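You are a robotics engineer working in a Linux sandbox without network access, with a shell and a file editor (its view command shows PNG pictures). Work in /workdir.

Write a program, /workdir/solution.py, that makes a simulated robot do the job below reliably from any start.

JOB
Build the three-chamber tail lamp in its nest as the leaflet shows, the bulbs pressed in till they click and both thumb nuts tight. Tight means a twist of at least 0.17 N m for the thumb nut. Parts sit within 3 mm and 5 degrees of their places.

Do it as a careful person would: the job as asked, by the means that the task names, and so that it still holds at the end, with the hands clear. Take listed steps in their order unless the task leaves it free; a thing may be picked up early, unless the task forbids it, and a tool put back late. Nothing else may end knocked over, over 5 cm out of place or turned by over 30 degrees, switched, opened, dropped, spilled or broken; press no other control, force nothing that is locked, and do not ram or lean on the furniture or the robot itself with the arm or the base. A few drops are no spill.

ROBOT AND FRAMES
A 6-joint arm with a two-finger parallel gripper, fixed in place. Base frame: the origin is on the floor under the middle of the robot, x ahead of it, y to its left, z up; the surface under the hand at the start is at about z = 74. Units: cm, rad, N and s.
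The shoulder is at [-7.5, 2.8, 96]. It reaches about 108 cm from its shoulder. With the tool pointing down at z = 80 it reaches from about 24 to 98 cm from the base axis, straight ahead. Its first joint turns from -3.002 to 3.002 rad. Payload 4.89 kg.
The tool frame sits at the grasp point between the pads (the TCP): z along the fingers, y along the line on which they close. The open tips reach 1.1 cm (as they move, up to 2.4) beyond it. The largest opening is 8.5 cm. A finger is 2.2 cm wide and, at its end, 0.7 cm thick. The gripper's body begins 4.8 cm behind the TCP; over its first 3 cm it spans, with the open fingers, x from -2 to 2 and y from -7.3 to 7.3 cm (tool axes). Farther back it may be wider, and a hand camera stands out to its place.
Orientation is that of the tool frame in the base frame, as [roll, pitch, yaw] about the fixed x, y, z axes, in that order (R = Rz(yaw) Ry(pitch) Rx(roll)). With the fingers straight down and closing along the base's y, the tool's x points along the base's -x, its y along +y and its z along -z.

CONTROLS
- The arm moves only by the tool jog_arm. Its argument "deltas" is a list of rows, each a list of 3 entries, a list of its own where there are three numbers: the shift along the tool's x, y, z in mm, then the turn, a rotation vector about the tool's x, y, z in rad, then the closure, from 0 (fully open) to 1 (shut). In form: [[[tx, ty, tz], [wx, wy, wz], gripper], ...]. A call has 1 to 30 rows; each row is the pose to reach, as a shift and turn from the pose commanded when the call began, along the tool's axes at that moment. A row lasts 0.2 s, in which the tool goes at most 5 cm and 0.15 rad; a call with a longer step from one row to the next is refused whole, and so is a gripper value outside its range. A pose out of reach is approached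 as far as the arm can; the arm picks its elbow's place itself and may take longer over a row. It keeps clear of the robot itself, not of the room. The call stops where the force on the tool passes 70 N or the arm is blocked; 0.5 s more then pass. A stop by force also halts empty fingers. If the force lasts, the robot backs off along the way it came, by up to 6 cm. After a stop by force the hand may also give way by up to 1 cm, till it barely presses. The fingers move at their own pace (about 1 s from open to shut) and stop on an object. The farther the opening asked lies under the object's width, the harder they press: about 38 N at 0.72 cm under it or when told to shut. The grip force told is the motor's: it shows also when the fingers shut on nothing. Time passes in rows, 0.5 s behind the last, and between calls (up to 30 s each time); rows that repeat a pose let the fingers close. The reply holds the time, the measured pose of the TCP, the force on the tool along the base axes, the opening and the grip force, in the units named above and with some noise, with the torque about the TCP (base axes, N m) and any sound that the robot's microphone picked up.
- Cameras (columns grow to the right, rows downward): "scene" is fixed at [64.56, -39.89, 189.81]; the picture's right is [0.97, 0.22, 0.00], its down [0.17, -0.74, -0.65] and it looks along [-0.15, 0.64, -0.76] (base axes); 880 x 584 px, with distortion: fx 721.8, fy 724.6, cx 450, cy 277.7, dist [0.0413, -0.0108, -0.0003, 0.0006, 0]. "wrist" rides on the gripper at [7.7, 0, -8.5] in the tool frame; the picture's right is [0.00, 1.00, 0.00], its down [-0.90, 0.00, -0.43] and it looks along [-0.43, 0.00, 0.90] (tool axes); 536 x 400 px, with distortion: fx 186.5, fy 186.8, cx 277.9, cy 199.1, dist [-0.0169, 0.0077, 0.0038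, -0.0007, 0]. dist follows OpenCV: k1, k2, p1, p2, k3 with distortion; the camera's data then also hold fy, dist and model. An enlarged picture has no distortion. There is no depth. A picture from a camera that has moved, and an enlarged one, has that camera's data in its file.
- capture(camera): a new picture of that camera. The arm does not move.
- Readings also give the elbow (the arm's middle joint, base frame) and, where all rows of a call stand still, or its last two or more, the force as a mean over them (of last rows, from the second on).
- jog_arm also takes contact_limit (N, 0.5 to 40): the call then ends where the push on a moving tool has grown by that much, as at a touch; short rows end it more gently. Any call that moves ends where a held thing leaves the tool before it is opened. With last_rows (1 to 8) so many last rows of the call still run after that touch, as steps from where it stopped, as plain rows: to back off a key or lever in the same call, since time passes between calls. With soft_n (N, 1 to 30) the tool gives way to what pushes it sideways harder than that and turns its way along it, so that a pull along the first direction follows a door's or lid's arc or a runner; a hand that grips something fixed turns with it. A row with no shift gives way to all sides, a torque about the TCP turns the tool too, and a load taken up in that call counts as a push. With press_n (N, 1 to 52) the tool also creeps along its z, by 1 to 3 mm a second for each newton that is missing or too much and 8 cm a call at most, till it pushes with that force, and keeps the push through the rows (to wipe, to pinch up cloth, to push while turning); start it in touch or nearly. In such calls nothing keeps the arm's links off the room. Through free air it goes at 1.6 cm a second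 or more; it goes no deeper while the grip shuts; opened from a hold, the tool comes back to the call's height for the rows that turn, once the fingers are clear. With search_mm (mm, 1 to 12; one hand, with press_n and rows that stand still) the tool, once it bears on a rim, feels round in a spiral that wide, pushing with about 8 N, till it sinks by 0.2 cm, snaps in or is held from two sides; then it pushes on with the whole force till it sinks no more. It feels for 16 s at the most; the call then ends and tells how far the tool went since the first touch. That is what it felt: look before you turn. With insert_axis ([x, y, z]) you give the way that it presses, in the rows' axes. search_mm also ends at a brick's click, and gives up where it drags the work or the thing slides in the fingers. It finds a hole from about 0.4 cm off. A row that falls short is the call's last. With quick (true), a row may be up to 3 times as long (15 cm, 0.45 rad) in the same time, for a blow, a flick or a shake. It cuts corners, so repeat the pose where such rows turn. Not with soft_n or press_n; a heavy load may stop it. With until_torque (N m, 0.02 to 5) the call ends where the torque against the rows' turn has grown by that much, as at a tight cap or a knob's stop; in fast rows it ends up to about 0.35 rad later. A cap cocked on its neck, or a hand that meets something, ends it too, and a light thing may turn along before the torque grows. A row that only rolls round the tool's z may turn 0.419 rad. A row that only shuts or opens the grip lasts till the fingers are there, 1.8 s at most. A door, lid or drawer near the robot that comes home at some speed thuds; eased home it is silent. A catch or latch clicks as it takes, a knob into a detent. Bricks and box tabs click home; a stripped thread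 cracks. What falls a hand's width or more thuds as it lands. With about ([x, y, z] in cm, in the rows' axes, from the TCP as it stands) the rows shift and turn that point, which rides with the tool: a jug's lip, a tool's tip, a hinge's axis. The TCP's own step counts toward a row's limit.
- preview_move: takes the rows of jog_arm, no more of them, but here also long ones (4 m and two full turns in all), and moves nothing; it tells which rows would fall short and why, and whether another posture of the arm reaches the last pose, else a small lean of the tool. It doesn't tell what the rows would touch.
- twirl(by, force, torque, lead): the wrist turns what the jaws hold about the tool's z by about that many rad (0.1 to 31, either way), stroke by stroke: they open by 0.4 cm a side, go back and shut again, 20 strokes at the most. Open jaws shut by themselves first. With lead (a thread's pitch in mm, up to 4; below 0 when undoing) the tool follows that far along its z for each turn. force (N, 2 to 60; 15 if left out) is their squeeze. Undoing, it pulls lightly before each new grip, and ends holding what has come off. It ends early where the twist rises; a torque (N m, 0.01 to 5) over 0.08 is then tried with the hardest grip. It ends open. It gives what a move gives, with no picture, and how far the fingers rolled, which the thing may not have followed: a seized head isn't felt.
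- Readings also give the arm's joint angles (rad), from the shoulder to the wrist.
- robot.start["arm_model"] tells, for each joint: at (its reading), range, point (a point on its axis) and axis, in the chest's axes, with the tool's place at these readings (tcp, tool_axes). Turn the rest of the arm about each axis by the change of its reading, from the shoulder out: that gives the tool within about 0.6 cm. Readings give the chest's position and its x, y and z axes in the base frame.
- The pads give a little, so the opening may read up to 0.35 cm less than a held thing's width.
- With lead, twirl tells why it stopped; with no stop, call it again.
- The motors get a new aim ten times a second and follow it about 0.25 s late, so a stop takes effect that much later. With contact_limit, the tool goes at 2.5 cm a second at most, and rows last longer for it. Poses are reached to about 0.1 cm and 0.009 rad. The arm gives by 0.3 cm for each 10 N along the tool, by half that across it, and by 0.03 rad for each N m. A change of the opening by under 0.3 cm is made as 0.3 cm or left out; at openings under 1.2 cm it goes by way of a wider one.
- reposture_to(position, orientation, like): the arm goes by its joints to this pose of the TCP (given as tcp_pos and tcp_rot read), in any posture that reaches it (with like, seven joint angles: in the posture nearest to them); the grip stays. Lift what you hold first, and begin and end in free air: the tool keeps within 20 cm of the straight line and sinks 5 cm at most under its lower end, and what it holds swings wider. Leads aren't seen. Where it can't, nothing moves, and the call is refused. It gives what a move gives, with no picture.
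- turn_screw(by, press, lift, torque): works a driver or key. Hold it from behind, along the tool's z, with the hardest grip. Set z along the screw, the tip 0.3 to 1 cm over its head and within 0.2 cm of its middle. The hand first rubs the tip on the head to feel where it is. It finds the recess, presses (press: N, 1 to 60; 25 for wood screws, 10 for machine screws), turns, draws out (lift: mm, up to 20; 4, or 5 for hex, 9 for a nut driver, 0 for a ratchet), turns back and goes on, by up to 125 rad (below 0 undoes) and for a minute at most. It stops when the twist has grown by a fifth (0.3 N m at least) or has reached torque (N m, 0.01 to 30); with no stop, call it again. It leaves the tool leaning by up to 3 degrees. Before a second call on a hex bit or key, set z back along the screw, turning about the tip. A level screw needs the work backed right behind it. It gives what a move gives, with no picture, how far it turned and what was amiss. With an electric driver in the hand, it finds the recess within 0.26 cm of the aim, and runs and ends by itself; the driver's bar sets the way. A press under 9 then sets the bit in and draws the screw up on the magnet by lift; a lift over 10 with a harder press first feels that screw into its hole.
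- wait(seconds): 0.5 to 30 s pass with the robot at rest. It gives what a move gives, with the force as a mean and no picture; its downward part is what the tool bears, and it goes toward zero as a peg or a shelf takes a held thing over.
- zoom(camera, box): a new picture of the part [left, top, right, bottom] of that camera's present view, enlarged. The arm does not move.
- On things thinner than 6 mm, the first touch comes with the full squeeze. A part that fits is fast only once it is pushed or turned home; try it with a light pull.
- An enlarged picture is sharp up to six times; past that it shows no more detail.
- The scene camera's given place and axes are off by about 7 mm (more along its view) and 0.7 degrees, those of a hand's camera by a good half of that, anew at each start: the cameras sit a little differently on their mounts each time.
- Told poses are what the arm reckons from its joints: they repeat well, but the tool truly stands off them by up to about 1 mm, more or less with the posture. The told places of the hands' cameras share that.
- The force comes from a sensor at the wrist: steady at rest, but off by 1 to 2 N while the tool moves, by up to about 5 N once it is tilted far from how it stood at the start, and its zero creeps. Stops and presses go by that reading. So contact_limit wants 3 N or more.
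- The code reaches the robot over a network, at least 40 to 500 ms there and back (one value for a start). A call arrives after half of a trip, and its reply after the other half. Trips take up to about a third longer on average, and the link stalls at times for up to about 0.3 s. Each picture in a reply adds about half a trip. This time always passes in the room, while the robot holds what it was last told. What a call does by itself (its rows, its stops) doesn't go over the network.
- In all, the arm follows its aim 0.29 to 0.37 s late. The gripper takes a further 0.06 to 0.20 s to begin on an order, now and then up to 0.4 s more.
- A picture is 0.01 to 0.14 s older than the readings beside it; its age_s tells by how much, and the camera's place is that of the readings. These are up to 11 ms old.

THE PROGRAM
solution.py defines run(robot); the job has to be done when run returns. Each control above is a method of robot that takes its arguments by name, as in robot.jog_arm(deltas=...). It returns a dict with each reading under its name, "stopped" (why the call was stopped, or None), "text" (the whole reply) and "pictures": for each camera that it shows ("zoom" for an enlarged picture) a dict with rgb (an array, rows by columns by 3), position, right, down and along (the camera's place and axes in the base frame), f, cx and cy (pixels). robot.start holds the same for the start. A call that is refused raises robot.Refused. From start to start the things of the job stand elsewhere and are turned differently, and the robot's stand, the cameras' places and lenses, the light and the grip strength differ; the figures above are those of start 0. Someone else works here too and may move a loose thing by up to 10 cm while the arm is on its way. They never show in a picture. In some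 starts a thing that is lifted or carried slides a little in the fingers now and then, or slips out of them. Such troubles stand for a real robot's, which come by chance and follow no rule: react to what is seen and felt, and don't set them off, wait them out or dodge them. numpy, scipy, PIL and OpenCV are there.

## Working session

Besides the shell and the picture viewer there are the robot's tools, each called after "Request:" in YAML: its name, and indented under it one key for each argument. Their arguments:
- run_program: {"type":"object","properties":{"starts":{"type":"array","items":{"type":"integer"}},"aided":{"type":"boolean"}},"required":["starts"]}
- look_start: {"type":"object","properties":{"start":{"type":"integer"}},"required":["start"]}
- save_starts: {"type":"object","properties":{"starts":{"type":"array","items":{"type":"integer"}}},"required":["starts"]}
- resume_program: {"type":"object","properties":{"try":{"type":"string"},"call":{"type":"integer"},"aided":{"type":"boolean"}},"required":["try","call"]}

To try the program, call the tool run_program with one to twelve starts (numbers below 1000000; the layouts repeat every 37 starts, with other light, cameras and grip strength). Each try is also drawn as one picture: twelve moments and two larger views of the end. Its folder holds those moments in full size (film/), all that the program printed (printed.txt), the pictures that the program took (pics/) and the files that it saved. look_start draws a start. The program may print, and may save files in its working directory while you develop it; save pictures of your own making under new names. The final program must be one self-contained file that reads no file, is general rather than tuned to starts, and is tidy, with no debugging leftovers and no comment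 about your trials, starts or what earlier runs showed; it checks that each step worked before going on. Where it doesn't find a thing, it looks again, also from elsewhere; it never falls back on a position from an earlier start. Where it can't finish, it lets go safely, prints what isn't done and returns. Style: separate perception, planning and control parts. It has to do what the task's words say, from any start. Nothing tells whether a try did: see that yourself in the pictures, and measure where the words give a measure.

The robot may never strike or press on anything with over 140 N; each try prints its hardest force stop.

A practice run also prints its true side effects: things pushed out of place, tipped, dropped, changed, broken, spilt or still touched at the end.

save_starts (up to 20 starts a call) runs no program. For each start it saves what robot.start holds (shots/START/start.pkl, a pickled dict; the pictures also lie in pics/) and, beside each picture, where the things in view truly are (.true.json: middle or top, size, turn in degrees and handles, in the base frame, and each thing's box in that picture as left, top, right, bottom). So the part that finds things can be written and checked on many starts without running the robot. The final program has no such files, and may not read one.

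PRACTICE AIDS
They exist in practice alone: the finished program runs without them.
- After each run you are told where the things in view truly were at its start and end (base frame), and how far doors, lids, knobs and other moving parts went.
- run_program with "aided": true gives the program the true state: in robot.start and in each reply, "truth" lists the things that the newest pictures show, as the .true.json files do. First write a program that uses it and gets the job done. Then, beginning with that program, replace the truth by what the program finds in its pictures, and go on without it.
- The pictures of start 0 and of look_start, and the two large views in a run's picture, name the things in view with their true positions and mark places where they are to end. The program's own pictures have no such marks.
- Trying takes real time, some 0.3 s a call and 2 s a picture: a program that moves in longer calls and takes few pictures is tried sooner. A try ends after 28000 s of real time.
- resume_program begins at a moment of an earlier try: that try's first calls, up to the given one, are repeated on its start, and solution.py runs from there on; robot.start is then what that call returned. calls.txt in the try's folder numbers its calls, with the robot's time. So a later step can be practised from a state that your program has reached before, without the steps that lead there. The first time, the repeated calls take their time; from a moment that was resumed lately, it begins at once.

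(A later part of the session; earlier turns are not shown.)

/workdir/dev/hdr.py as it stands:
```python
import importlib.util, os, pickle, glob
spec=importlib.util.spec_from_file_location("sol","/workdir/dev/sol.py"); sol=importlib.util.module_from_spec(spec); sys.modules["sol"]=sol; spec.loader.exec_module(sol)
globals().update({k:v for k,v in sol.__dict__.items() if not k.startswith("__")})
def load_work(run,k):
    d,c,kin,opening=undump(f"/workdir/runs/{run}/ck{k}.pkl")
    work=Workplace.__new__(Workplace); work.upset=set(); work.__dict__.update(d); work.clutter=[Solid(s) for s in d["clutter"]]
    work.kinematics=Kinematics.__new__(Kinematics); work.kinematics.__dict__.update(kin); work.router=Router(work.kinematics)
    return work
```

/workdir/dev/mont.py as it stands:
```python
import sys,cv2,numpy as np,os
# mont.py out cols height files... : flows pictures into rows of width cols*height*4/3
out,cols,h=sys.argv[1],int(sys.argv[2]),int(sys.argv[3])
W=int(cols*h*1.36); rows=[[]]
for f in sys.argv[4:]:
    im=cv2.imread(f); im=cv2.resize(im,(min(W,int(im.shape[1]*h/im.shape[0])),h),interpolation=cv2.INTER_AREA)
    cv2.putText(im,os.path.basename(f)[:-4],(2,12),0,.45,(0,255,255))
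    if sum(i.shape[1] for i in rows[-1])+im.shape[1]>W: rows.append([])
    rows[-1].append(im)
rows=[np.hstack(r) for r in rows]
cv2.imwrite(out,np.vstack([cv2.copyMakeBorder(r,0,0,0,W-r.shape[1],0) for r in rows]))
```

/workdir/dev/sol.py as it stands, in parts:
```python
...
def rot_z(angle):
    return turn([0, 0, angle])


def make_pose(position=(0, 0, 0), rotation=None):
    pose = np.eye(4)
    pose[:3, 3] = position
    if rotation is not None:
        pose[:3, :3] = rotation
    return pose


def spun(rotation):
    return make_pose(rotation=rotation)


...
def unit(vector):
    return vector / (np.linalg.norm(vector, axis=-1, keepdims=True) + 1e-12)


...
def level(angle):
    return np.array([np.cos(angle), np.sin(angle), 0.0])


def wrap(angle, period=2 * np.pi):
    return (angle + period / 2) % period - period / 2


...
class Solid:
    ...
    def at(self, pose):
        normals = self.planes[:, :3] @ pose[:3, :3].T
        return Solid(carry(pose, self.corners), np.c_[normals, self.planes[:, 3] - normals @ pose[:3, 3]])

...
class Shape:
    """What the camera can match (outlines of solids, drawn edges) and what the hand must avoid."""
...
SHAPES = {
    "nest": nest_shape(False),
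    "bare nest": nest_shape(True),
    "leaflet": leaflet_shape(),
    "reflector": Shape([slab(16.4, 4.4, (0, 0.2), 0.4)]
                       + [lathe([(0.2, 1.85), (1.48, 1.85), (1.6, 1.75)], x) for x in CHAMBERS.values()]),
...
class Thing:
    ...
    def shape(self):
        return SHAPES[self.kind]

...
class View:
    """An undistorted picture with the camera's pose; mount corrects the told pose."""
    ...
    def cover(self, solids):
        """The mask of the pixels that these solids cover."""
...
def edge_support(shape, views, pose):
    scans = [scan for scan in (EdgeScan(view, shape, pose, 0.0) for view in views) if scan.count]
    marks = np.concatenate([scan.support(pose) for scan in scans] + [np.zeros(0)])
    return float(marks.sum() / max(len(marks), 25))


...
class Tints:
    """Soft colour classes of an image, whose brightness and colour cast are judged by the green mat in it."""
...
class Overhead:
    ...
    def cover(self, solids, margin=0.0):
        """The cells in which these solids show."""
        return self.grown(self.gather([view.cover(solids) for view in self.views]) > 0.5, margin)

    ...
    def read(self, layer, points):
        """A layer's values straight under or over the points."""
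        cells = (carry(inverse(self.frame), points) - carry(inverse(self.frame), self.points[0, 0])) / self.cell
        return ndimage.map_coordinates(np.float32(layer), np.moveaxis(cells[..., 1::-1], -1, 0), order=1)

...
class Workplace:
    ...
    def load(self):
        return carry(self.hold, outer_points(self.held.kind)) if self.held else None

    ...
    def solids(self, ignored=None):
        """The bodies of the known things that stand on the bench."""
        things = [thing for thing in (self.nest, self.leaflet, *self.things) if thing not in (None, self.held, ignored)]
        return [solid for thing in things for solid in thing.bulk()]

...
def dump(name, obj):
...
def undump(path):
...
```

```bash
cd /workdir && ls runs/030_start17/ov0[01]* runs/030_start19/ov0[01]* | xargs -n1 basename | tr '\n' ' '; python3 dev/mont.py dev/v.png 2 400 runs/030_start17/ov010* runs/030_start17/ov011* runs/030_start17/ov012* runs/030_start17/ov013* runs/030_start19/ov006* runs/030_start19/ov007* runs/030_start19/ov008* runs/030_start19/ov009*; grep -n "def fit_lying_bulb" -A42 src/c_find.py; grep -n "def fit_held" -A45 src/c_find.py
```

```text
ov001_locate_reflector.jpg ov002_pre_reflector.jpg ov003_held_reflector.jpg ov004_held_reflector.jpg ov005_sits.jpg ov006_locate_orange_bulb.jpg ov007_pre_orange_bulb.jpg ov008_held_orange_bulb.jpg ov009_held_orange_bulb.jpg ov010_locate_orange_bulb.jpg ov011_pre_orange_bulb.jpg ov012_held_orange_bulb.jpg ov013_held_orange_bulb.jpg ov014_held_orange_bulb.jpg ov015_stray_orange_bulb.jpg ov016_stray_orange_bulb.jpg ov017_pre_orange_bulb.jpg ov018_held_orange_bulb.jpg ov019_held_orange_bulb.jpg ov001_locate_reflector.jpg ov002_pre_reflector.jpg ov003_held_reflector.jpg ov004_held_reflector.jpg ov005_sits.jpg ov006_locate_orange_bulb.jpg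 ov007_pre_orange_bulb.jpg ov008_held_orange_bulb.jpg ov009_held_orange_bulb.jpg ov010_held_orange_bulb.jpg ov011_stray_orange_bulb.jpg ov012_stray_orange_bulb.jpg ov013_pre_orange_bulb.jpg ov014_held_orange_bulb.jpg ov015_held_orange_bulb.jpg ov016_locate_clear_bulb.jpg ov017_stray_clear_bulb.jpg ov018_pre_clear_bulb.jpg ov019_held_clear_bulb.jpg 169:def fit_lying_bulb(bulb, views, table_z, hidden, thorough):
170-    """The pose and support of a bulb on its side; thorough also finds its roll, and its slope if it leans."""
171-    place = (*bulb.position[:2], table_z + 0.97)
172-    guesses = [make_pose(place, rot_z(angle) @ rot_y(np.pi / 2 + 0.05) @ rot_z(0.4))
173-               for angle in np.arange(0, 2 * np.pi, np.pi / 12)]
174-    matches = silhouette_matches(bulb, views[0], guesses, hidden)
175-    reversed_match = next(pose for pose in matches if pose[:3, 2] @ matches[0][:3, 2] < 0)
176-    starts = [pose @ spun(rot_z(roll)) for pose in (matches[0], reversed_match)
177-              for roll in np.arange(4 if thorough else 1) * np.pi / 4]
178-    spread = (0.5, 0.5, 0.2, 0.3, 0.2, 0.3) if thorough else (0.5, 0.5, 0.03, 0.3, 0.03, 0.3)
179-    fits = [fit_pose(bulb.shape, views, start, spread, rot_z(heading(start[:3, 2])), 0.35) for start in starts]
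180-    return max(fits, key=lambda fit: fit[1])
181-
182-
183-def fit_sighting(stencil, pose, views, table_z, hidden):
184-    """The part as fitted where its stencil matched."""
185-    thing = Thing(stencil.kind, pose, stencil.colour)
186-    if stencil.kind == "bulb":
187-        fits = [fit_lying_bulb(thing, views, table_z, hidden, False)]
188-    else:
189-        fits = [fit_level(stencil.kind, views, make_pose((*pose[:2, 3], table_z + lift), pose[:3, :3]), 0.8)
190-                for lift in {stencil.lift, 0.0}]
191-    thing.pose, thing.support = max(fits, key=lambda fit: fit[1])
192-    if thing.colour:
193-        thing.colour = colour_of(thing, views[0])
194-    return thing
195-
196-
197-def colour_of(thing, view):
198-    """The colour that a bulb or a lens shows within its outline."""
199-    glass = thing.shape.solids[-1].at(thing.pose)
200-    inside = view.cover([Solid(glass.middle + 0.8 * (glass.corners - glass.middle))])
201-    tints = Tints(view.smooth)
202-    orange, red = (tints.orange + tints.yellow)[inside].sum(), tints.red[inside].sum()
203-    if orange + red < 0.25 * inside.sum():
204-        return "clear" if thing.kind == "bulb" else "white"
205-    return "red" if thing.kind == "lens" and red > orange else "orange"
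206-
207-
208-def still_there(thing, views):
209-    """Whether the views bear out that the part lies where it did."""
210-    if not views:
211-        return True
311:def fit_held(thing, view, leeway):
312-    """The pose and support of a part between the pads, and whether it has slid or swung in their plane.
313-
314-    One view says little of depth, so the depth in the fingers is kept unless the part has plainly moved.
315-    """
316-    shape, guess, axes = thing.shape, thing.pose, view.tool[:3, :3]
317-    steady = fit_pose(shape, [view], guess, (0.1, 0.05, 0.01, 0.004, 0.005, 0.02), axes, 0.25)
318-    spread = (0.2, 0.05, 0.2, 0.01, 0.1, 0.02)
319-    fits = [fit_pose(shape, [view], guess, spread, axes, 0.25)]
320-    if fits[0][1] < 0.7:
321-        pads = view.tool @ make_pose((0, 0, 1.5))
322-        for angle in np.linspace(-0.45, 0.45, 11):
323-            start = best_shift(shape, [view], pads @ spun(rot_y(angle)) @ inverse(pads) @ guess, axes.T[::2], 0.9)
324-            fits.append(fit_pose(shape, [view], start, spread, axes, 0.25))
325-    loose = max(fits, key=lambda fit: fit[1])
326-    for name, (pose, support) in (("steady", steady), ("loose", loose)):  #DEV
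327-        dbg("   held", name, round(support, 2), axes.T @ (pose - guess)[:3, 3], axes.T @ turn_vector(pose[:3, :3] @ guess[:3, :3].T))  #DEV
328-    slid = loose[1] > steady[1] + 0.1 or abs((steady[0] - guess)[:3, 3] @ axes[:, 0]) > leeway
329-    return (*(loose if slid else steady), slid)
330-
331-
```

View /workdir/dev/v.png

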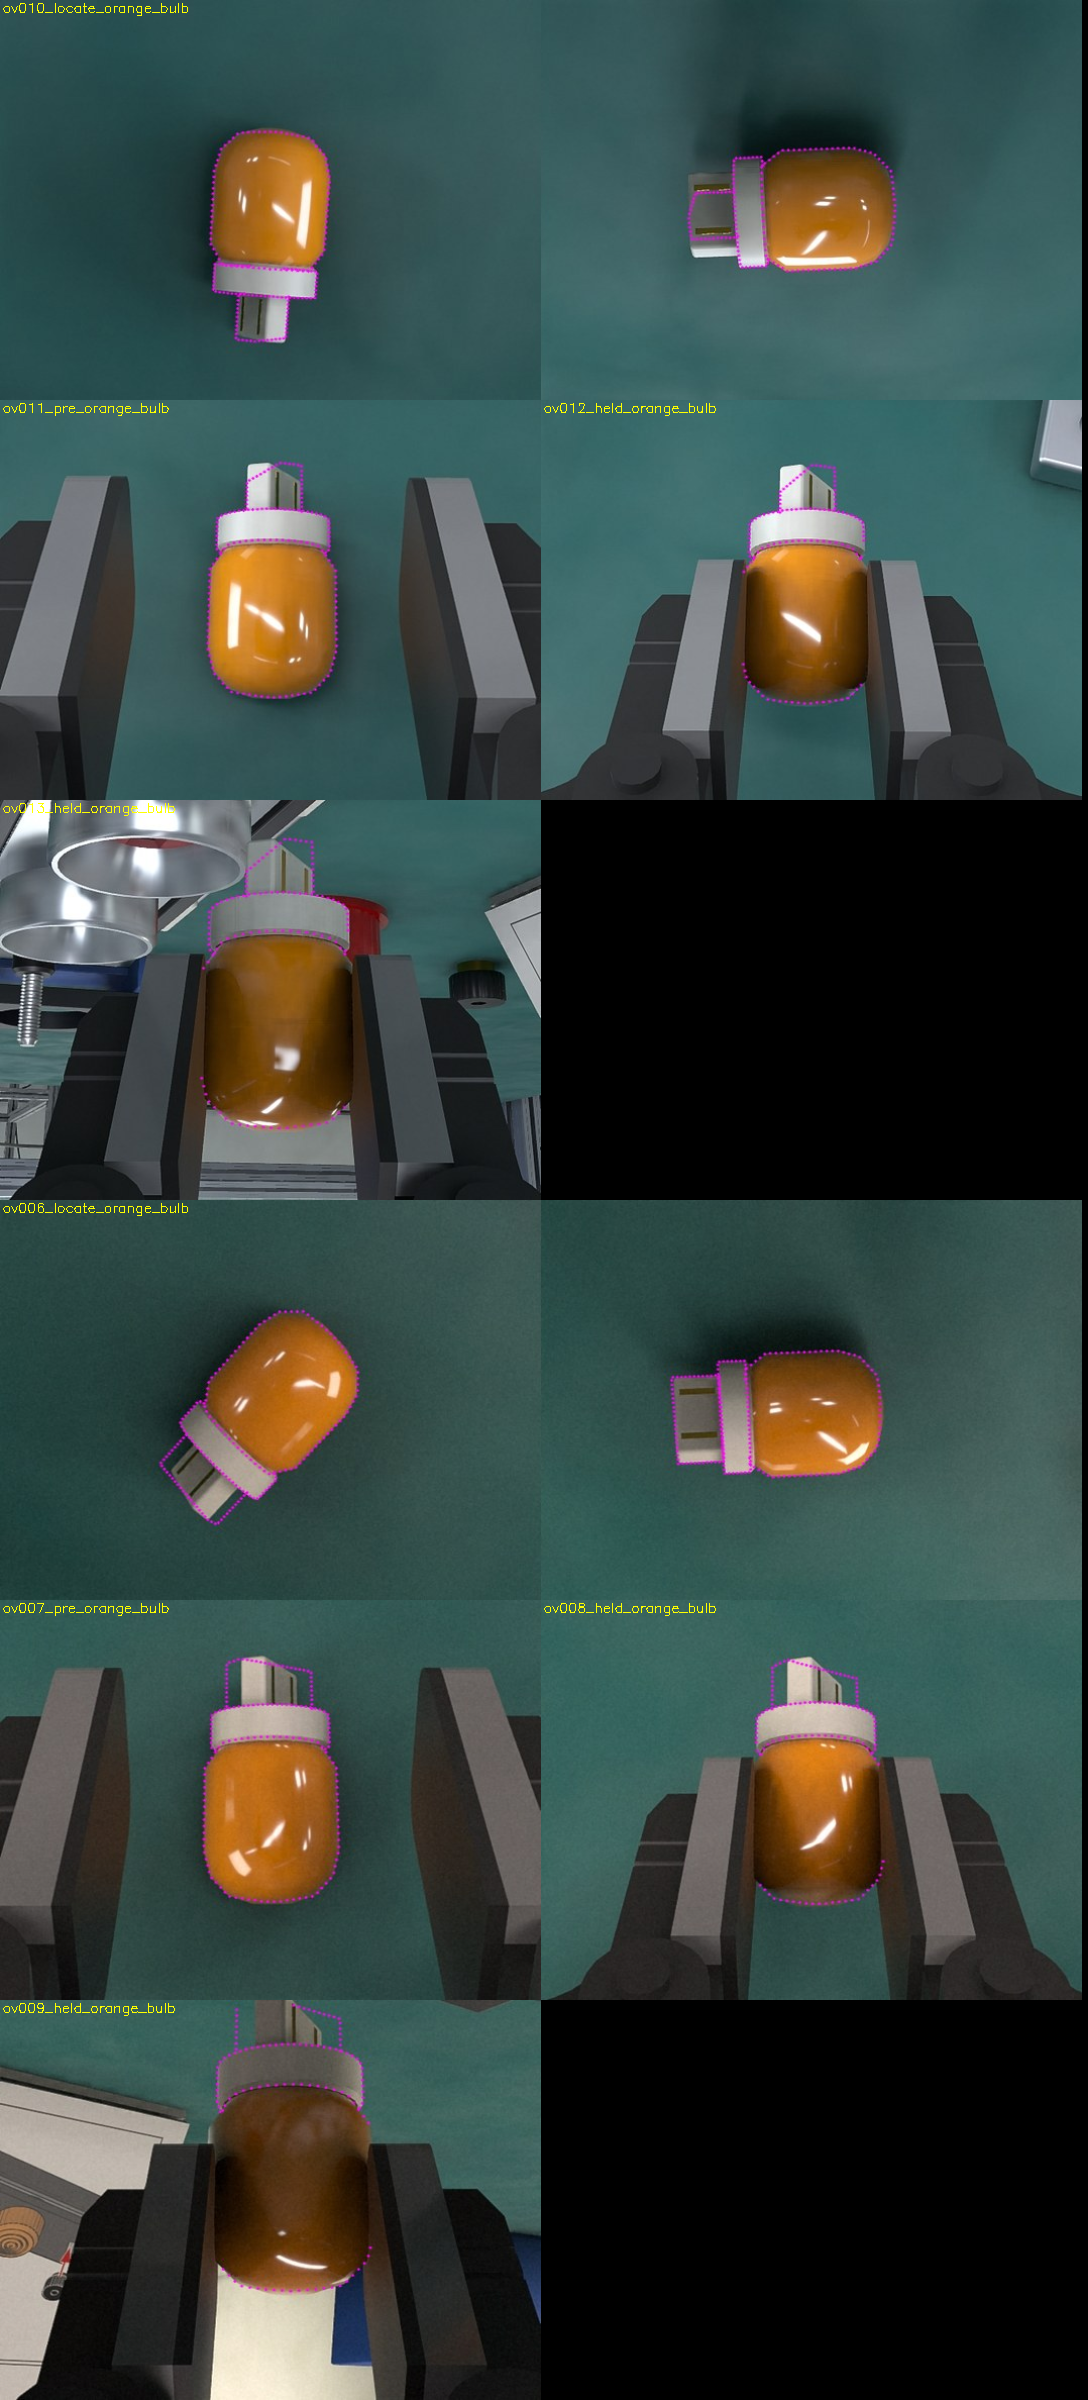

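```bash
cd /workdir && sed -n 1,168p src/c_find.py; cat src/b_see.py | sed -n 1,175p
```

```text
# ======================================================================================
# Perception: finding things on the bench
# ======================================================================================

class Tints:
    """Soft colour classes of an image, whose brightness and colour cast are judged by the green mat in it."""
    MAT = np.array([47.0, 85.0, 81.0], np.float32)

    def __init__(self, image, valid=True):
        image = np.asarray(image, np.float32)
        red, green, blue = np.moveaxis(image, -1, 0)
        greenness = (green - red) / (green + red + 12)
        likely = (greenness > 0.09) & (blue < 1.2 * green) & (blue > 0.65 * green) & valid
        if likely.sum() > 100:
            likely &= greenness > 0.6 * np.percentile(greenness[likely], 85)
            red, green, blue = np.moveaxis(image * self.MAT / np.median(image[likely], axis=0), -1, 0)
        self.light = (red + green + blue) / self.MAT.sum()
        self.blue = ramp(blue / (green + 4), 1.2, 1.45) * ramp(blue / (red + 4), 1.3, 1.7)
        self.mat = ramp((green - red) / (green + red + 12), 0.08, 0.16) * (1 - self.blue)
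        warm = ramp((red - blue) / (red + blue + 12), 0.17, 0.32)
        hue = (green - blue) / np.maximum(red - blue, 1)
        self.red = warm * (1 - ramp(hue, 0.12, 0.26))
        self.yellow = warm * ramp(hue, 0.58, 0.7)
        self.orange = warm - self.red - self.yellow
        self.grey = np.clip(1 - self.mat - self.blue - warm, 0, 1)
        self.dark = self.grey * (1 - ramp(self.light, 0.9, 1.4))
        self.pale = self.grey - self.dark
        self.white = self.grey * ramp(self.light, 1.2, 1.7)


def ramp(value, low, high):
    return np.clip((value - low) / (high - low), 0, 1)


class Overhead:
    """Views warped onto a level rectangle; each cell comes from the view that sees it most steeply."""

    def __init__(self, views, frame, halves, cell, hidden=()):
        self.views, self.frame, self.cell = views, frame, cell
        x, y = np.meshgrid(*[np.arange(-int(half / cell), int(half / cell) + 1) * cell for half in halves])
        self.points = carry(frame, np.dstack([x, y, 0 * x]))
        self.pixels = [view.project(self.points).astype(np.float32) for view in views]
        merits = [np.zeros(x.shape)]
        for view, pixels in zip(views, self.pixels):
            covered = cv2.dilate(np.uint8(view.cover([*view.blockers, *hidden])), np.ones((5, 5)))
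            free = view.shows(self.points) & (cv2.remap(covered, pixels, None, cv2.INTER_NEAREST) == 0)
            merits.append(free * unit(view.eye - self.points)[..., 2])
        self.owner = np.argmax(merits, 0) - 1
        self.valid = self.owner >= 0
        self.image = self.gather([view.smooth for view in views])
        self.tints = Tints(self.image, self.valid)

    def gather(self, images):
        chart = np.zeros(self.valid.shape + images[0].shape[2:], np.float32)
        for index, (image, pixels) in enumerate(zip(images, self.pixels)):
            own = self.owner == index
            chart[own] = cv2.remap(np.float32(image), pixels, None, cv2.INTER_LINEAR)[own]
        return chart

    def cover(self, solids, margin=0.0):
        """The cells in which these solids show."""
        return self.grown(self.gather([view.cover(solids) for view in self.views]) > 0.5, margin)

    def grown(self, mask, margin):
        return cv2.distanceTransform(np.uint8(~mask), cv2.DIST_L2, 3) <= margin / self.cell

    def read(self, layer, points):
        """A layer's values straight under or over the points."""
        cells = (carry(inverse(self.frame), points) - carry(inverse(self.frame), self.points[0, 0])) / self.cell
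        return ndimage.map_coordinates(np.float32(layer), np.moveaxis(cells[..., 1::-1], -1, 0), order=1)

    def bench(self):
        """The cells within the outline of the mat."""
        mat = cv2.morphologyEx(np.uint8((self.tints.mat > 0.7) & self.valid), cv2.MORPH_OPEN, np.ones((7, 7)))
        if mat.any():
            cv2.fillConvexPoly(mat, cv2.convexHull(cv2.findNonZero(mat)), 1)
        return self.valid & ~self.grown(mat == 0, 0.5)

    def matches(self, layer, stencil, least):
        """Slides and turns a stencil over a layer; gives the poses at which it scores best, best first."""
        steps = np.arange(-int(stencil.half / self.cell), int(stencil.half / self.cell) + 1) * self.cell
        x, y = np.meshgrid(steps, steps)
        angles = np.arange(0, max(stencil.period, 1e-3), 0.9 / stencil.half)
        scores = np.array([cv2.filter2D(np.float32(layer), -1,
                                        stencil.weights(x * np.cos(a) + y * np.sin(a), y * np.cos(a) - x * np.sin(a)),
                                        borderType=cv2.BORDER_CONSTANT) for a in angles])
        best = scores.max(0)
        found = []
        while best.max() > least and len(found) < 4:
            cell = np.unravel_index(best.argmax(), best.shape)
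            axes = self.frame[:3, :3] @ rot_z(angles[scores[:, cell[0], cell[1]].argmax()])
            found.append((float(best[cell]), make_pose(self.points[cell], axes)))
            offsets = np.abs((self.points - self.points[cell]) @ axes)
            best[(offsets[..., 0] < 0.8 * stencil.length) & (offsets[..., 1] < 0.8 * stencil.width)] = 0
        return found


@dataclass
class Stencil:
    """How a part shows from above: a rounded bar of one tint, with a hole over each chamber if hole > 0."""
    kind: str
    colour: str
    tint: str
    length: float
    width: float
    corner: float = 0.3
    hole: float = 0.0
    lift: float = 0.0

    @property
    def half(self):
        return np.hypot(self.length, self.width) / 2 + 1

    @property
    def period(self):
        return 0.0 if self.length == self.width else np.pi

    def weights(self, x, y):
        beyond = np.abs([x, y]) - np.reshape([self.length, self.width], (2, 1, 1)) / 2 + self.corner
        outside = np.linalg.norm(np.maximum(beyond, 0), axis=0) + np.minimum(beyond.max(0), 0) - self.corner
        in_hole = np.max([self.hole - np.hypot(x - middle, y) for middle in CHAMBERS.values()], 0)
        body = (outside < -0.15) & ((in_hole < -0.15) | (self.hole == 0))
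        gaps = [mask for mask in ((outside > 0.35) & (outside < 1.0), in_hole > 0.2) if mask.any()]
        return np.float32(body / body.sum() - sum(mask / mask.sum() for mask in gaps) / len(gaps))


# From large to small: each group is sought in what the groups before it leave unexplained.
STENCILS = [
    [Stencil("gasket", "", "grey", 26, 5.6, hole=1.97, lift=REST_HEIGHT),
     Stencil("bezel", "", "grey", 26, 5.6, hole=2.33, lift=REST_HEIGHT),
     Stencil("reflector", "", "pale", 16.4, 4.4, hole=1.5), Stencil("rack", "", "white", 15, 4)],
    [Stencil("lens", colour, colour, 4.9, 4.9, 2.45) for colour in CHAMBERS],
    [Stencil("nut", "", "dark", 2.4, 2.4, 1.2), Stencil("bulb", "orange", "orange", 2.3, 2.0, 0.9),
     Stencil("bulb", "clear", "pale", 2.9, 2.0, 0.9)],
]


def best_views(views, point, count=2):
    """The views that show the point most steeply."""
    showing = [view for view in views if view.shows(point, 12) and not any(
        solid.hides(view.eye, point[None])[0] for solid in view.blockers)]
    return sorted(showing, key=lambda view: -unit(view.eye - point)[2])[:count]


def fit_level(kind, views, guess, reach):
    """The pose and support of a part that lies level near the guess."""
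    shape = SHAPES[kind]
    start = best_shift(shape, views, guess, np.eye(3)[:2], reach) if reach > 0.45 else None
    return fit_pose(shape, views, guess, (1, 1, 0.02, 0.002, 0.002, 0.1), reach=min(reach, 0.5), start=start)


def silhouette_matches(thing, view, guesses, hidden):
    """The guesses, each slid to where its silhouette covers the most that is not mat; best first."""
    chart = Overhead([view], make_pose(guesses[0][:3, 3]), (thing.shape.radius + 2.5,) * 2, 0.1, hidden)
    tints = chart.tints
    stuff = (1 - 2 * tints.mat) * chart.valid
    tinted = (tints.orange - tints.grey) * chart.valid * (thing.colour == "orange")
    near = np.linalg.norm(chart.points - chart.frame[:3, 3], axis=2) < 1.6
    found = []
    for guess in guesses:
        solids = [solid.at(guess) for solid in thing.shape.solids]
        score = sum(cv2.filter2D(np.float32(layer), -1, np.float32(chart.cover(part)), borderType=cv2.BORDER_CONSTANT)
                    for layer, part in ((stuff, solids), (0.5 * tinted, solids[-1:]))) * near
        cell = np.unravel_index(score.argmax(), score.shape)
        found.append((score[cell], shifted(guess, chart.points[cell] - chart.frame[:3, 3])))
    return [pose for _, pose in sorted(found, key=lambda each: -each[0])]


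# ======================================================================================
# Perception: views and edge fitting
# ======================================================================================

class View:
    """An undistorted picture with the camera's pose; mount corrects the told pose."""

    def __init__(self, picture, mount=None):
        self.rgb = np.ascontiguousarray(picture["rgb"][..., :3])
        self.focal = np.array([picture["f"], picture.get("fy") or picture["f"]], float)
        self.centre = np.array([picture["cx"], picture["cy"]], float) - 0.5
        if picture.get("dist") is not None:
            matrix = np.eye(3)
            matrix[(0, 1), (0, 1)], matrix[:2, 2] = self.focal, self.centre
            self.rgb = cv2.undistort(self.rgb, matrix, np.array(picture["dist"], float))
        self.size = np.array(self.rgb.shape[1::-1])
        axes = np.c_[picture["right"], picture["down"], picture["along"]]
        self.told = make_pose(picture["position"], Rotation.from_matrix(axes).as_matrix())
        self.pose = self.told if mount is None else self.told @ mount
        self.smooth = cv2.GaussianBlur(self.rgb.astype(np.float32), (0, 0), 0.8)
        self.blockers = []
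        self.tool = None

    @property
    def eye(self):
        return self.pose[:3, 3]

    def local(self, points):
        return (points - self.eye) @ self.pose[:3, :3]

    def project(self, points):
        local = self.local(points)
        return local[..., :2] / np.maximum(local[..., 2:], 0.1) * self.focal + self.centre

    def shows(self, points, border=2.0):
        pixels = self.project(points)
        inside = ((pixels >= border) & (pixels <= self.size - 1 - border)).all(-1)
        return inside & (self.local(points)[..., 2] > 1)

    def on_level(self, pixels, z):
        """Where the rays through these pixels meet the level plane at height z."""
        slopes = (np.asarray(pixels, float) - self.centre) / self.focal
        rays = np.concatenate([slopes, np.ones(slopes.shape[:-1] + (1,))], -1) @ self.pose[:3, :3].T
        return self.eye + rays * ((z - self.eye[2]) / np.minimum(rays[..., 2:], -1e-3))

    def sample(self, image, points):
        pixels = self.project(points).astype(np.float32)
        return cv2.remap(image, pixels[..., 0], pixels[..., 1], cv2.INTER_LINEAR)

    def cover(self, solids):
        """The mask of the pixels that these solids cover."""
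        mask = np.zeros(self.rgb.shape[:2], np.uint8)
        for solid in solids:
            corners = solid.corners[self.local(solid.corners)[:, 2] > 0.3]
            if len(corners) > 2:
                pixels = np.clip(self.project(corners), -2e4, 2e4).round().astype(np.int32)
                cv2.fillConvexPoly(mask, cv2.convexHull(pixels), 1)
        return mask > 0


def outline(view, solid, spacing):
    """Points and tangents along the outline of a convex solid, about spacing cm apart."""
    if view.local(solid.corners)[:, 2].min() < 0.3:
        return np.zeros((0, 6))
    order = cv2.convexHull(view.project(solid.corners).astype(np.float32), returnPoints=False)[:, 0]
    corners = solid.corners[order]
    sides = np.roll(corners, -1, 0) - corners
    lengths = np.linalg.norm(np.cross(sides, unit(corners - view.eye)), axis=1) + 1e-9
    ends = np.cumsum(lengths)
    marks = np.arange(0.5, max(12, int(ends[-1] / spacing))) / max(12, int(ends[-1] / spacing)) * ends[-1]
    index = np.searchsorted(ends, marks)
    share = 1 - (ends[index] - marks) / lengths[index]
    return np.c_[corners[index] + sides[index] * share[:, None], unit(sides[index])]


def visible_edges(view, shape, pose):
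    """The model's edges that the view should show: points and tangents in the base frame."""
    solids = [solid.at(pose) for solid in shape.solids]
    bulk = solids if shape.bulk is shape.solids else [solid.at(pose) for solid in shape.bulk]
    samples = [outline(view, solid, np.clip(solid.radius / 14, 0.07, 0.6)) for solid in solids]
    samples = np.vstack(samples)
    for solid in bulk:
        samples = samples[~solid.hides(view.eye, samples[:, :3], -0.02)]
    points, tangents = carry(pose, shape.edges[:, :3]), shape.edges[:, 3:6] @ pose[:3, :3].T
    facing = ((view.eye - points) * np.cross(tangents, pose[:3, 2])).sum(1)
    keep = facing * shape.edges[:, 6] <= 0
    for solid in bulk:
        keep &= ~solid.hides(view.eye, points, -0.02) | (shape.edges[:, 6] > 0)
    samples = np.vstack([samples, np.c_[points, tangents][keep]])
    samples = samples[view.shows(samples[:, :3], 4)]
    for solid in view.blockers:
        samples = samples[~solid.hides(view.eye, samples[:, :3], 0.06)]
    return samples[:, :3], samples[:, 3:]


class EdgeScan:
    """The picture's contrast across each of the model's edges, within reach cm of them."""

    def __init__(self, view, shape, pose, reach):
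        self.view = view
        points, tangents = visible_edges(view, shape, pose)
        self.count = len(points)
        if not self.count:
            return
        self.model_points = carry(inverse(pose), points)
        self.pixels = view.project(points)
        along = unit(view.project(points + 0.01 * tangents) - self.pixels)
        self.normals = np.c_[along[:, 1], -along[:, 0]]
        self.scale = view.focal[0] / np.median(view.local(points)[:, 2])
        self.noise = np.hypot(0.5, 0.008 * self.scale)
        span = int(max(reach * self.scale, 3 * self.noise) + 2)
        steps = np.arange(-span, span + 1)
        grid = (self.pixels[:, None] + self.normals[:, None] * steps[:, None]).astype(np.float32)
        profile = sum(cv2.remap(view.smooth, *np.moveaxis(grid + np.float32(k * along[:, None]), 2, 0),
                                cv2.INTER_LINEAR, borderMode=cv2.BORDER_REPLICATE) for k in (-1.5, 0, 1.5)) / 3
        contrast = np.linalg.norm(profile[:, 2:] - profile[:, :-2], axis=2) / (profile[:, 1:-1].mean(2) + 40)
        before, here, after = contrast[:, :-2], contrast[:, 1:-1], contrast[:, 2:]
        self.offsets = steps[2:-2] + np.clip(0.5 * (before - after) / (before - 2 * here + after - 1e-9), -0.5, 0.5)
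        strength = np.maximum(here - 0.03, 0)
        self.strength = np.where((here >= before) & (here > after), strength / (strength + 0.1), 0)

    def displacement(self, pose):
        return ((self.view.project(carry(pose, self.model_points)) - self.pixels) * self.normals).sum(1)

    def agreement(self, displacement, width):
        gap = self.offsets - displacement[:, None]
        return self.strength * np.exp(-0.5 * (gap / width) ** 2)

    def support(self, pose):
        """For each edge sample, from 0 to 1, how well the picture bears it out."""
        return np.minimum(self.agreement(self.displacement(pose), 1.5 * self.noise).max(1) / 0.4, 1)

    def equations(self, pose, width):
        """Weighted rows for a step of the part (6 columns) and of the camera's mount (6 more)."""
        displacement = self.displacement(pose)
        agreement = self.agreement(displacement, max(width * self.scale, 1.2 * self.noise))
        best = agreement.argmax(1)[:, None]
        weight = np.take_along_axis(agreement, best, 1)[:, 0]
        gap = np.take_along_axis(self.offsets, best, 1)[:, 0] - displacement
        points = carry(pose, self.model_points)
        local = self.view.local(points)
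        slope = np.c_[self.normals, -(self.normals * local[:, :2]).sum(1) / local[:, 2]]
        slope *= self.view.focal[0] / local[:, 2:]
        in_base = slope @ self.view.pose[:3, :3].T
        rows = np.c_[in_base, np.cross(points - pose[:3, 3], in_base), -slope, -np.cross(local, slope)]
        weight = np.sqrt(weight * min(1, 60 / self.count)) / np.hypot(self.noise, 0.3 * width * self.scale)
        return rows * weight[:, None], gap * weight


def edge_support(shape, views, pose):
    scans = [scan for scan in (EdgeScan(view, shape, pose, 0.0) for view in views) if scan.count]
    marks = np.concatenate([scan.support(pose) for scan in scans] + [np.zeros(0)])
    return float(marks.sum() / max(len(marks), 25))


def best_shift(shape, views, pose, axes, reach):
    """The shift along two axes, within reach, under which the most edges match."""
    step = max(reach / 10, 0.04)
    shifts = np.array(list(itertools.product(np.arange(-reach, reach + 1e-6, step), repeat=2)))
    total = -0.02 * (shifts ** 2).sum(1) / reach ** 2
    scans = [scan for scan in (EdgeScan(view, shape, pose, 1.5 * reach) for view in views) if scan.count]
    for scan in scans:
        rates = np.array([scan.displacement(shifted(pose, 0.1 * axis)) * 10 for axis in axes])
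        blurred = ndimage.gaussian_filter1d(scan.strength, max(0.6 * step * scan.scale, 1), axis=1)
        blurred = np.minimum(blurred / (np.percentile(blurred.max(1), 60) + 1e-6), 1)
        index = np.clip(np.round(shifts @ rates) + blurred.shape[1] // 2, 0, blurred.shape[1] - 1).astype(int)
        total += blurred[np.arange(scan.count), index].sum(1) / sum(each.count for each in scans)
    return shifted(pose, shifts[total.argmax()] @ np.array(axes))


def fit_pose(shape, views, guess, spread, axes=None, reach=0.3, start=None, mount_spread=None):
    """Moves a model till its edges lie on the picture's.

    spread says how far the pose may be from the guess (three shifts and three turns, along axes).
    With mount_spread the views' common mount is fitted too. Returns the pose and its support.
```

```bash
cd /workdir && sed -n 60,75p runs/030_start19/calls.txt | cut -c1-150; ls runs/030_start19/pics | sed -n 50,64p; cat runs/030_start19/pics/$(ls runs/030_start19/pics | grep json | sed -n 30p); sed -n 1,25p dev/t7.py
```

```text
60 97.7 s jog_arm
61 97.8 s zoom
62 99.0 s wait
63 103.6 s jog_arm
64 103.8 s zoom
65 104.0 s zoom
66 106.8 s jog_arm
67 106.9 s zoom
68 112.2 s jog_arm
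69 113.6 s jog_arm
70 113.7 s zoom
71 114.9 s jog_arm
72 119.6 s jog_arm
73 121.5 s jog_arm
74 123.5 s jog_arm
75 123.6 s zoom
048_zoom.png
049_zoom.json
049_zoom.png
053_zoom.json
053_zoom.png
059_zoom.json
059_zoom.png
062_zoom.json
062_zoom.png
070_zoom.json
070_zoom.png
072_zoom.json
072_zoom.png
074_zoom.json
074_zoom.png
{"position": [37.98, 40.77, 101.66], "right": [-0.7041, 0.7101, 0.0003], "down": [0.4964, 0.492, 0.7152], "along": [0.5077, 0.5038, -0.6989], "f": 274.2, "cx": 410.5, "cy": 298.8, "age_s": 0.103}import sys,glob,time
exec(open('/workdir/dev/hdr.py').read())
if '-v' not in sys.argv: sol.dbg=lambda *a:None
for r in [a for a in sys.argv[1:] if a[0]!='-']:
    d=undump(r+'/survey.pkl'); t0=time.time()
    views=[v for o in d['out'] for v in o[1]]
    n=d['nest']; tz=n.pose[2,3]-1
    l=find_leaflet(views,n.pose,d['leaflet'].pose); d['leaflet'].pose=l if l is not None else d['leaflet'].pose
    o=Overhead(views,n.pose@make_pose((0,5,.5)),(68,38),0.2,n.bulk()+d['leaflet'].bulk())
    things,clutter=find_things(o,tz)
    out=[r[5:],len(things),len(clutter),'NOLEAFLET'*(l is None)]
    left=list(things)
    for t in d['truth']:
        k=t['name'].split()[-1]
        if k in('housing','rest','leaflet','bin'): continue
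        c=[x for x in left if x.kind==k and (not x.colour or x.colour in t['name']) and flat_distance(x.position,t['centre'])<2]
        if not c: out+=['| MISSING',t['name'],carry(inverse(n.pose),t['centre']).round(0)]; continue
        x=c[0]; left.remove(x)
        mid=carry(x.pose,(0,0,-.45)) if k=='bulb' else x.position
        e=flat_distance(mid,t['centre'])
        if e>.4 or x.support<.55: out+=['| poor',t['name'],round(e,2),round(x.support,2)]
    for x in left: out+=['| EXTRA',x.name,carry(inverse(n.pose),x.position).round(0),round(x.support,2)]
    print(*out)
```

```bash
cd /workdir && sed -n 175,205p src/b_see.py; cat > dev/mkbulbs.py <<'E'
import sys,time,re,json; sys.path.insert(0,'/workdir/dev')
exec(open('/workdir/dev/hdr.py').read())
out=[]
for r in sorted(glob.glob('/workdir/runs/028_*')+glob.glob('/workdir/runs/030_*')):
    d,c,kin,op=undump(r+'/ck1.pkl'); mount=c['mount']; tz=d['nest'].pose[2,3]-1
    pics=sorted(glob.glob(r+'/pics/*_zoom.png')); small=[cv2.resize(cv2.imread(p),(48,36),interpolation=cv2.INTER_AREA).astype(float) for p in pics]
    log=open(r+'/log.txt').read()
    for m in re.finditer(r"located (\w+) bulb \[(.*?)\] z\[(.*?)\] h(\S+) (\S+)\n  > (\S+)",log):
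        ov=cv2.imread(r+'/'+m[6]); views=[]
        # widths may differ: find each picture by its left or right end
        for side in (0,1):
            best=None
            for p,s in zip(pics,small):
                j=json.load(open(p[:-3]+'json'))
                if np.linalg.norm(np.array(j['position'])-np.array(m[2].split(),float))>30: continue
                im=cv2.imread(p); h,w=im.shape[:2]
                if w>ov.shape[1] or h>ov.shape[0]: continue
                crop=ov[:h,:w] if side==0 else ov[:h,-w:]
                e=np.abs(cv2.resize(crop,(48,36),interpolation=cv2.INTER_AREA)-s).mean()
                if best is None or e<best[0]: best=(e,dict(j,rgb=im[...,::-1].copy()))
            views.append(best)
        print(r[14:],m[6],[round(v[0],1) for v in views])
        out.append(dict(run=r[14:],name=m[6],colour=m[1],pos=np.array(m[2].split(),float),z=np.array(m[3].split(),float),h=float(m[4]),tz=tz,mount=mount,pics=[v[1] for v in views]))
pickle.dump(out,open('/workdir/dev/bulbs.pkl','wb'))
E
python3 dev/mkbulbs.py | awk '{printf "%s%s ", $3,$4} END {print NR}'
```

```text
    With mount_spread the views' common mount is fitted too. Returns the pose and its support.
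    """
    axes = np.eye(3) if axes is None else axes
    prior = np.zeros((12, 12))
    prior[:3, :3] = prior[3:6, 3:6] = axes.T
    prior[6:, 6:] = np.eye(6)
    prior /= np.r_[spread, np.full(6, 1e-6) if mount_spread is None else mount_spread][:, None]
    pose = guess if start is None else start
    widths = [width for width in reach * 0.5 ** np.arange(1, 7) if width > 0.015] + [0.0]
    for width in widths:
        scans = [scan for scan in (EdgeScan(view, shape, pose, 3 * width) for view in views) if scan.count]
        for _ in range(3 if scans else 0):
            mount = inverse(views[0].told) @ views[0].pose
            drift = np.r_[pose[:3, 3] - guess[:3, 3], turn_vector(pose[:3, :3] @ guess[:3, :3].T),
                          np.zeros(6) if mount_spread is None else np.r_[mount[:3, 3], turn_vector(mount[:3, :3])]]
            rows, gaps = zip(*[scan.equations(pose, width) for scan in scans], (prior, -prior @ drift))
            step = np.linalg.lstsq(np.vstack(rows), np.concatenate(gaps), rcond=None)[0]
            pose = make_pose(pose[:3, 3] + step[:3], turn(step[3:6]) @ pose[:3, :3])
            if mount_spread is not None:
                for view in views:
                    view.pose = view.told @ mount @ make_pose(step[6:9], turn(step[9:]))
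    return pose, edge_support(shape, views, pose)


def sight_nest(view, rough, depths):
    """The bare nest's pose and support as one view gives them; it may lie at these depths beyond the rough pose."""
    shape = SHAPES["bare nest"]
    ray = unit(rough[:3, 3] - view.eye)
    starts = [best_shift(shape, [view], shifted(rough, depth * ray), view.pose[:3, :2].T, 1.5) for depth in depths]
    fits = [fit_pose(shape, [view], start, (1, 1, 0.6, 0.015, 0.015, 0.05), reach=0.5) for start in starts]
    return max(fits, key=lambda fit: fit[1])
[np.float64(1.0),np.float64(1.0)] [np.float64(1.0),np.float64(1.0)] [np.float64(1.1),np.float64(1.0)] [np.float64(1.1),np.float64(1.0)] [np.float64(1.0),np.float64(0.9)] [np.float64(1.0),np.float64(1.0)] [np.float64(1.0),np.float64(1.0)] [np.float64(1.0),np.float64(1.0)] [np.float64(1.0),np.float64(1.0)] [np.float64(1.0),np.float64(1.1)] [np.float64(1.0),np.float64(1.0)] [np.float64(1.0),np.float64(1.0)] [np.float64(1.0),np.float64(1.0)] [np.float64(1.1),np.float64(1.0)] [np.float64(0.9),np.float64(0.9)] [np.float64(1.0),np.float64(1.0)] [np.float64(1.0),np.float64(1.0)] [np.float64(0.9),np.float64(0.9)] [np.float64(0.9),np.float64(0.9)] [np.float64(1.0),np.float64(1.0)] [np.float64(1.0),np.float64(1.0)] [np.float64(1.0),np.float64(1.0)] [np.float64(1.0),np.float64(1.0)] [np.float64(1.0),np.float64(1.0)] [np.float64(1.0),np.float64(1.0)] [np.float64(1.0),np.float64(1.0)] [np.float64(1.1),np.float64(1.0)] [np.float64(1.1),np.float64(1.1)] [np.float64(1.0),np.float64(1.0)] [np.float64(1.1),np.float64(1.0)] [np.float64(1.0),np.float64(1.0)] [np.float64(1.0),np.float64(1.0)] [np.float64(1.0),np.float64(1.0)] [np.float64(1.0),np.float64(1.0)] [np.float64(1.0),np.float64(1.0)] [np.float64(1.0),np.float64(1.1)] [np.float64(1.0),np.float64(1.1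)] [np.float64(1.0),np.float64(1.1)] [np.float64(1.0),np.float64(1.1)] [np.float64(1.0),np.float64(1.0)] [np.float64(1.0),np.float64(1.0)] [np.float64(1.0),np.float64(1.0)] [np.float64(1.0),np.float64(1.0)] [np.float64(1.1),np.float64(1.0)] [np.float64(1.0),np.float64(1.1)] [np.float64(1.0),np.float64(1.1)] [np.float64(1.1),np.float64(1.1)] [np.float64(1.1),np.float64(1.0)] [np.float64(1.1),np.float64(1.0)] [np.float64(1.1),np.float64(1.0)] [np.float64(1.0),np.float64(1.0)] [np.float64(1.0),np.float64(1.0)] [np.float64(1.1),np.float64(1.0)] [np.float64(1.1),np.float64(1.1)] [np.float64(1.1),np.float64(1.1)] [np.float64(1.1),np.float64(1.1)] [np.float64(1.1),np.float64(1.0)] [np.float64(1.0),np.float64(1.0)] [np.float64(1.0),np.float64(1.0)] [np.float64(1.0),np.float64(0.9)] [np.float64(1.0),np.float64(1.0)] [np.float64(1.0),np.float64(1.0)] [np.float64(1.1),np.float64(1.0)] [np.float64(1.1),np.float64(1.1)] [np.float64(1.1),np.float64(1.1)] [np.float64(1.1),np.float64(1.1)] [np.float64(1.0),np.float64(1.1)] [np.float64(1.0),np.float64(1.1)] [np.float64(1.0),np.float64(0.9)] [np.float64(0.9),np.float64(0.9)] [np.float64(1.0),np.float64(1.0)] [np.float64(1.0),np.float64(0.9)] [np.float64(0.9),np.float64(0.9)] [np.float64(0.9),np.float64(1.0)] [np.float64(1.0),np.float64(1.0)] [np.float64(0.9),np.float64(1.0)] [np.float64(1.0),np.float64(0.9)] 77
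```

```bash
cd /workdir && cat > dev/t15.py <<'E'
import sys,time,re,json; sys.path.insert(0,'/workdir/dev')
exec(open('/workdir/dev/hdr.py').read())
from multiprocessing import Pool
data=pickle.load(open('/workdir/dev/bulbs.pkl','rb'))
shape=SHAPES['bulb']
def logged(d):
    z=unit(d['z']); h=np.radians(d['h']); n=level(h+np.pi/2); x=unit(np.cross(n,z)); x*=np.sign(x@level(h))
    return make_pose(d['pos'],np.c_[x,np.cross(z,x),z])
rolls=np.arange(60)*np.pi/60
def one(d):
    views=[View(p,d['mount']) for p in d['pics']]
    pose=logged(d)
    blade=Shape(shape.solids[:1],bulk=shape.solids)
    e=np.array([edge_support(blade,views,pose@spun(rot_z(r))) for r in rolls])
    reg=np.zeros(len(rolls))
    for v in views:
        t=Tints(v.smooth); stuff=(1-2*t.mat-2*t.blue)*~v.cover([s.at(pose) for s in shape.solids[1:]])
        sc=(np.linalg.norm(v.eye-pose[:3,3])/v.focal[0])**2
        reg+=[stuff[v.cover([shape.solids[0].at(pose@spun(rot_z(r)))])].sum()*sc for r in rolls]
    def rep(s):
        b=s.argmax(); far=np.abs(wrap(2*(rolls-rolls[b])))/2>0.35
        return "%4.0f (%.2f/%.2f)"%(np.degrees(wrap(2*rolls[b])/2),s[b],s[far].max())
    return f"{d['run']} {d['name'][2:5]} {d['colour'][0]} edge {rep(e)} region {rep(reg)} both {rep(e+0.5*reg)}"
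for l in Pool(4).map(one,data): print(l)
E
nproc; python3 dev/t15.py
```

```text
2
028_start0 006 o edge    0 (0.97/0.50) region    0 (1.47/0.95) both    0 (1.71/0.96)
028_start0 010 o edge    0 (0.97/0.41) region    0 (1.43/0.96) both    0 (1.68/0.85)
028_start0 014 c edge    0 (0.94/0.48) region    0 (1.45/0.96) both    0 (1.67/0.92)
028_start0 018 c edge    0 (0.98/0.47) region    0 (1.44/0.94) both    0 (1.70/0.92)
028_start0 022 c edge    0 (0.98/0.26) region    0 (0.62/0.30) both    0 (1.29/0.40)
028_start10 006 o edge    0 (0.96/0.49) region    0 (1.25/0.79) both    0 (1.59/0.85)
028_start10 010 o edge    0 (0.96/0.67) region    0 (2.12/1.78) both    0 (2.02/1.56)
028_start10 014 c edge    0 (0.96/0.77) region    0 (1.90/1.60) both    0 (1.91/1.46)
028_start10 018 c edge    0 (1.00/0.75) region    0 (1.93/1.62) both    0 (1.96/1.49)
028_start10 022 c edge    0 (0.95/0.75) region    0 (2.09/1.78) both    0 (2.00/1.62)
028_start11 008 o edge    0 (1.00/0.37) region    0 (1.41/0.92) both    0 (1.71/0.80)
028_start11 012 c edge    3 (0.40/0.24) region   -3 (1.28/1.22) both    3 (1.03/0.85)
028_start11 017 c edge    0 (0.98/0.67) region    0 (1.96/1.66) both    0 (1.96/1.43)
028_start11 021 c edge    0 (0.89/0.39) region    0 (1.43/0.98) both    0 (1.61/0.85)
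028_start5 006 o edge    0 (0.44/0.27) region   69 (1.92/1.86) both   87 (1.15/1.13)
028_start5 011 o edge    0 (0.81/0.39) region    0 (1.58/1.14) both    0 (1.60/0.85)
028_start5 015 c edge    0 (1.00/0.49) region    0 (1.45/1.00) both    0 (1.72/0.97)
028_start5 019 c edge   -3 (1.00/0.29) region   -3 (1.34/0.97) both   -3 (1.66/0.77)
028_start5 023 c edge    0 (0.83/0.30) region    0 (1.11/0.74) both    0 (1.38/0.65)
028_start7 006 o edge    0 (1.00/0.70) region    0 (1.87/1.57) both    0 (1.94/1.47)
028_start7 010 c edge    0 (0.72/0.34) region    0 (1.43/0.96) both    0 (1.44/0.76)
028_start7 014 c edge    0 (0.99/0.75) region   -3 (2.05/1.83) both    0 (2.01/1.56)
028_start8 008 o edge    0 (0.84/0.60) region    0 (1.44/0.96) both    0 (1.56/1.03)
028_start8 012 c edge    0 (0.99/0.52) region    0 (1.42/0.95) both    0 (1.70/0.99)
028_start8 016 c edge    0 (0.95/0.66) region    0 (1.90/1.60) both    0 (1.90/1.38)
028_start8 020 c edge    0 (0.88/0.47) region    0 (1.42/0.95) both    0 (1.59/0.95)
028_start9 006 o edge    0 (0.89/0.35) region    0 (1.03/0.53) both    0 (1.41/0.60)
028_start9 010 o edge    0 (0.92/0.48) region    0 (1.41/0.88) both    0 (1.63/0.92)
028_start9 014 c edge    0 (0.95/0.48) region    0 (1.39/1.01) both    0 (1.65/0.99)
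028_start9 018 c edge    0 (0.87/0.47) region    0 (1.36/0.85) both    0 (1.55/0.87)
028_start9 022 c edge   12 (1.00/0.62) region   12 (1.99/1.74) both   12 (2.00/1.49)
030_start12 006 o edge    0 (0.91/0.55) region    0 (1.90/1.66) both    0 (1.85/1.36)
030_start12 010 c edge    0 (0.91/0.63) region    0 (1.59/1.26) both    0 (1.70/1.24)
030_start12 014 c edge   -3 (0.90/0.65) region   -3 (1.67/1.36) both   -3 (1.74/1.31)
030_start12 018 c edge   -3 (0.93/0.37) region   -3 (0.63/0.41) both   -3 (1.25/0.48)
030_start13 006 o edge    0 (0.86/0.39) region    0 (1.48/1.04) both    0 (1.60/0.85)
030_start13 010 c edge    0 (0.81/0.48) region    0 (1.77/1.55) both    0 (1.70/1.23)
030_start13 014 c edge    0 (1.00/0.70) region    0 (2.08/1.71) both    0 (2.04/1.53)
030_start13 018 c edge   -3 (1.00/0.67) region    0 (2.31/2.12) both    0 (2.15/1.73)
030_start14 006 o edge    0 (0.85/0.36) region    0 (1.47/1.00) both    0 (1.59/0.83)
030_start14 010 c edge    0 (1.00/0.48) region    0 (1.43/0.95) both    0 (1.71/0.95)
030_start14 014 c edge    0 (0.87/0.46) region    0 (1.46/1.02) both    0 (1.60/0.93)
030_start14 018 c edge    0 (0.98/0.44) region    0 (1.51/1.04) both    0 (1.73/0.94)
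030_start15 006 o edge    0 (0.76/0.40) region    0 (0.89/0.61) both    0 (1.20/0.67)
030_start15 007 o edge    0 (0.76/0.39) region   -3 (0.90/0.67) both    0 (1.21/0.70)
030_start15 008 o edge    0 (0.83/0.39) region    0 (0.88/0.60) both    0 (1.27/0.62)
030_start15 009 o edge    0 (0.92/0.42) region    0 (0.90/0.44) both    0 (1.37/0.61)
030_start15 010 o edge    0 (0.95/0.40) region    0 (0.93/0.47) both    0 (1.41/0.60)
030_start15 011 o edge    0 (0.95/0.41) region    0 (0.91/0.45) both    0 (1.41/0.57)
030_start15 015 o edge    3 (0.91/0.39) region    0 (1.38/1.01) both    3 (1.60/0.84)
030_start15 019 c edge    0 (1.00/0.59) region    0 (2.06/1.70) both    0 (2.03/1.43)
030_start15 023 c edge    0 (0.93/0.36) region    0 (1.47/0.98) both    0 (1.66/0.84)
030_start15 027 c edge    0 (0.95/0.40) region    0 (1.49/0.99) both    0 (1.70/0.87)
030_start16 006 o edge    0 (0.94/0.50) region    0 (1.45/0.96) both    0 (1.66/0.95)
030_start16 010 o edge    0 (0.96/0.59) region    0 (1.38/0.88) both    0 (1.65/0.98)
030_start16 014 c edge    0 (0.99/0.48) region    0 (1.53/0.99) both    0 (1.75/0.97)
030_start16 018 c edge    0 (0.98/0.47) region    0 (1.43/0.92) both    0 (1.69/0.93)
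030_start16 022 c edge    3 (0.97/0.57) region    3 (1.62/1.34) both    3 (1.78/1.23)
030_start17 006 o edge    0 (0.96/0.55) region    0 (1.48/0.97) both    0 (1.70/1.00)
030_start17 010 o edge   42 (0.74/0.54) region   45 (1.88/1.60) both   42 (1.66/1.22)
030_start17 020 c edge    6 (0.92/0.84) region   -3 (2.59/2.50) both    3 (2.21/2.06)
030_start17 030 c edge    0 (0.95/0.56) region    0 (1.45/0.94) both    0 (1.68/0.98)
030_start18 006 o edge    0 (0.86/0.58) region    0 (2.10/1.78) both    0 (1.91/1.47)
030_start18 010 o edge    0 (0.91/0.55) region    0 (1.45/0.94) both    0 (1.64/1.03)
030_start18 014 c edge    0 (0.99/0.52) region    0 (1.49/0.98) both    0 (1.73/1.01)
030_start18 018 c edge    0 (0.99/0.67) region    0 (2.06/1.75) both    0 (2.02/1.54)
030_start19 006 o edge  -30 (1.00/0.78) region  -30 (2.04/1.81) both  -30 (2.02/1.60)
030_start19 016 c edge    0 (0.72/0.62) region    0 (2.08/1.75) both    0 (1.76/1.38)
030_start19 021 c edge    0 (1.00/0.31) region    0 (1.24/0.75) both    0 (1.62/0.65)
030_start5 006 o edge   72 (0.26/0.20) region  -21 (1.37/1.33) both  -39 (0.86/0.84)
030_start5 011 o edge    0 (0.68/0.40) region    0 (1.61/1.19) both    0 (1.48/0.88)
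030_start5 015 c edge    0 (0.99/0.45) region    0 (1.45/0.99) both    0 (1.72/0.94)
030_start5 019 c edge   -6 (0.92/0.31) region   -6 (1.32/1.01) both   -6 (1.58/0.82)
030_start5 023 c edge    0 (0.97/0.28) region    0 (1.12/0.74) both    0 (1.53/0.62)
030_start7 006 o edge    0 (0.96/0.70) region    0 (1.87/1.57) both    0 (1.90/1.41)
030_start7 010 c edge    0 (0.97/0.48) region    0 (1.48/0.97) both    0 (1.71/0.94)
030_start7 014 c edge    0 (0.80/0.70) region    0 (2.07/1.83) both    0 (1.84/1.40)
```

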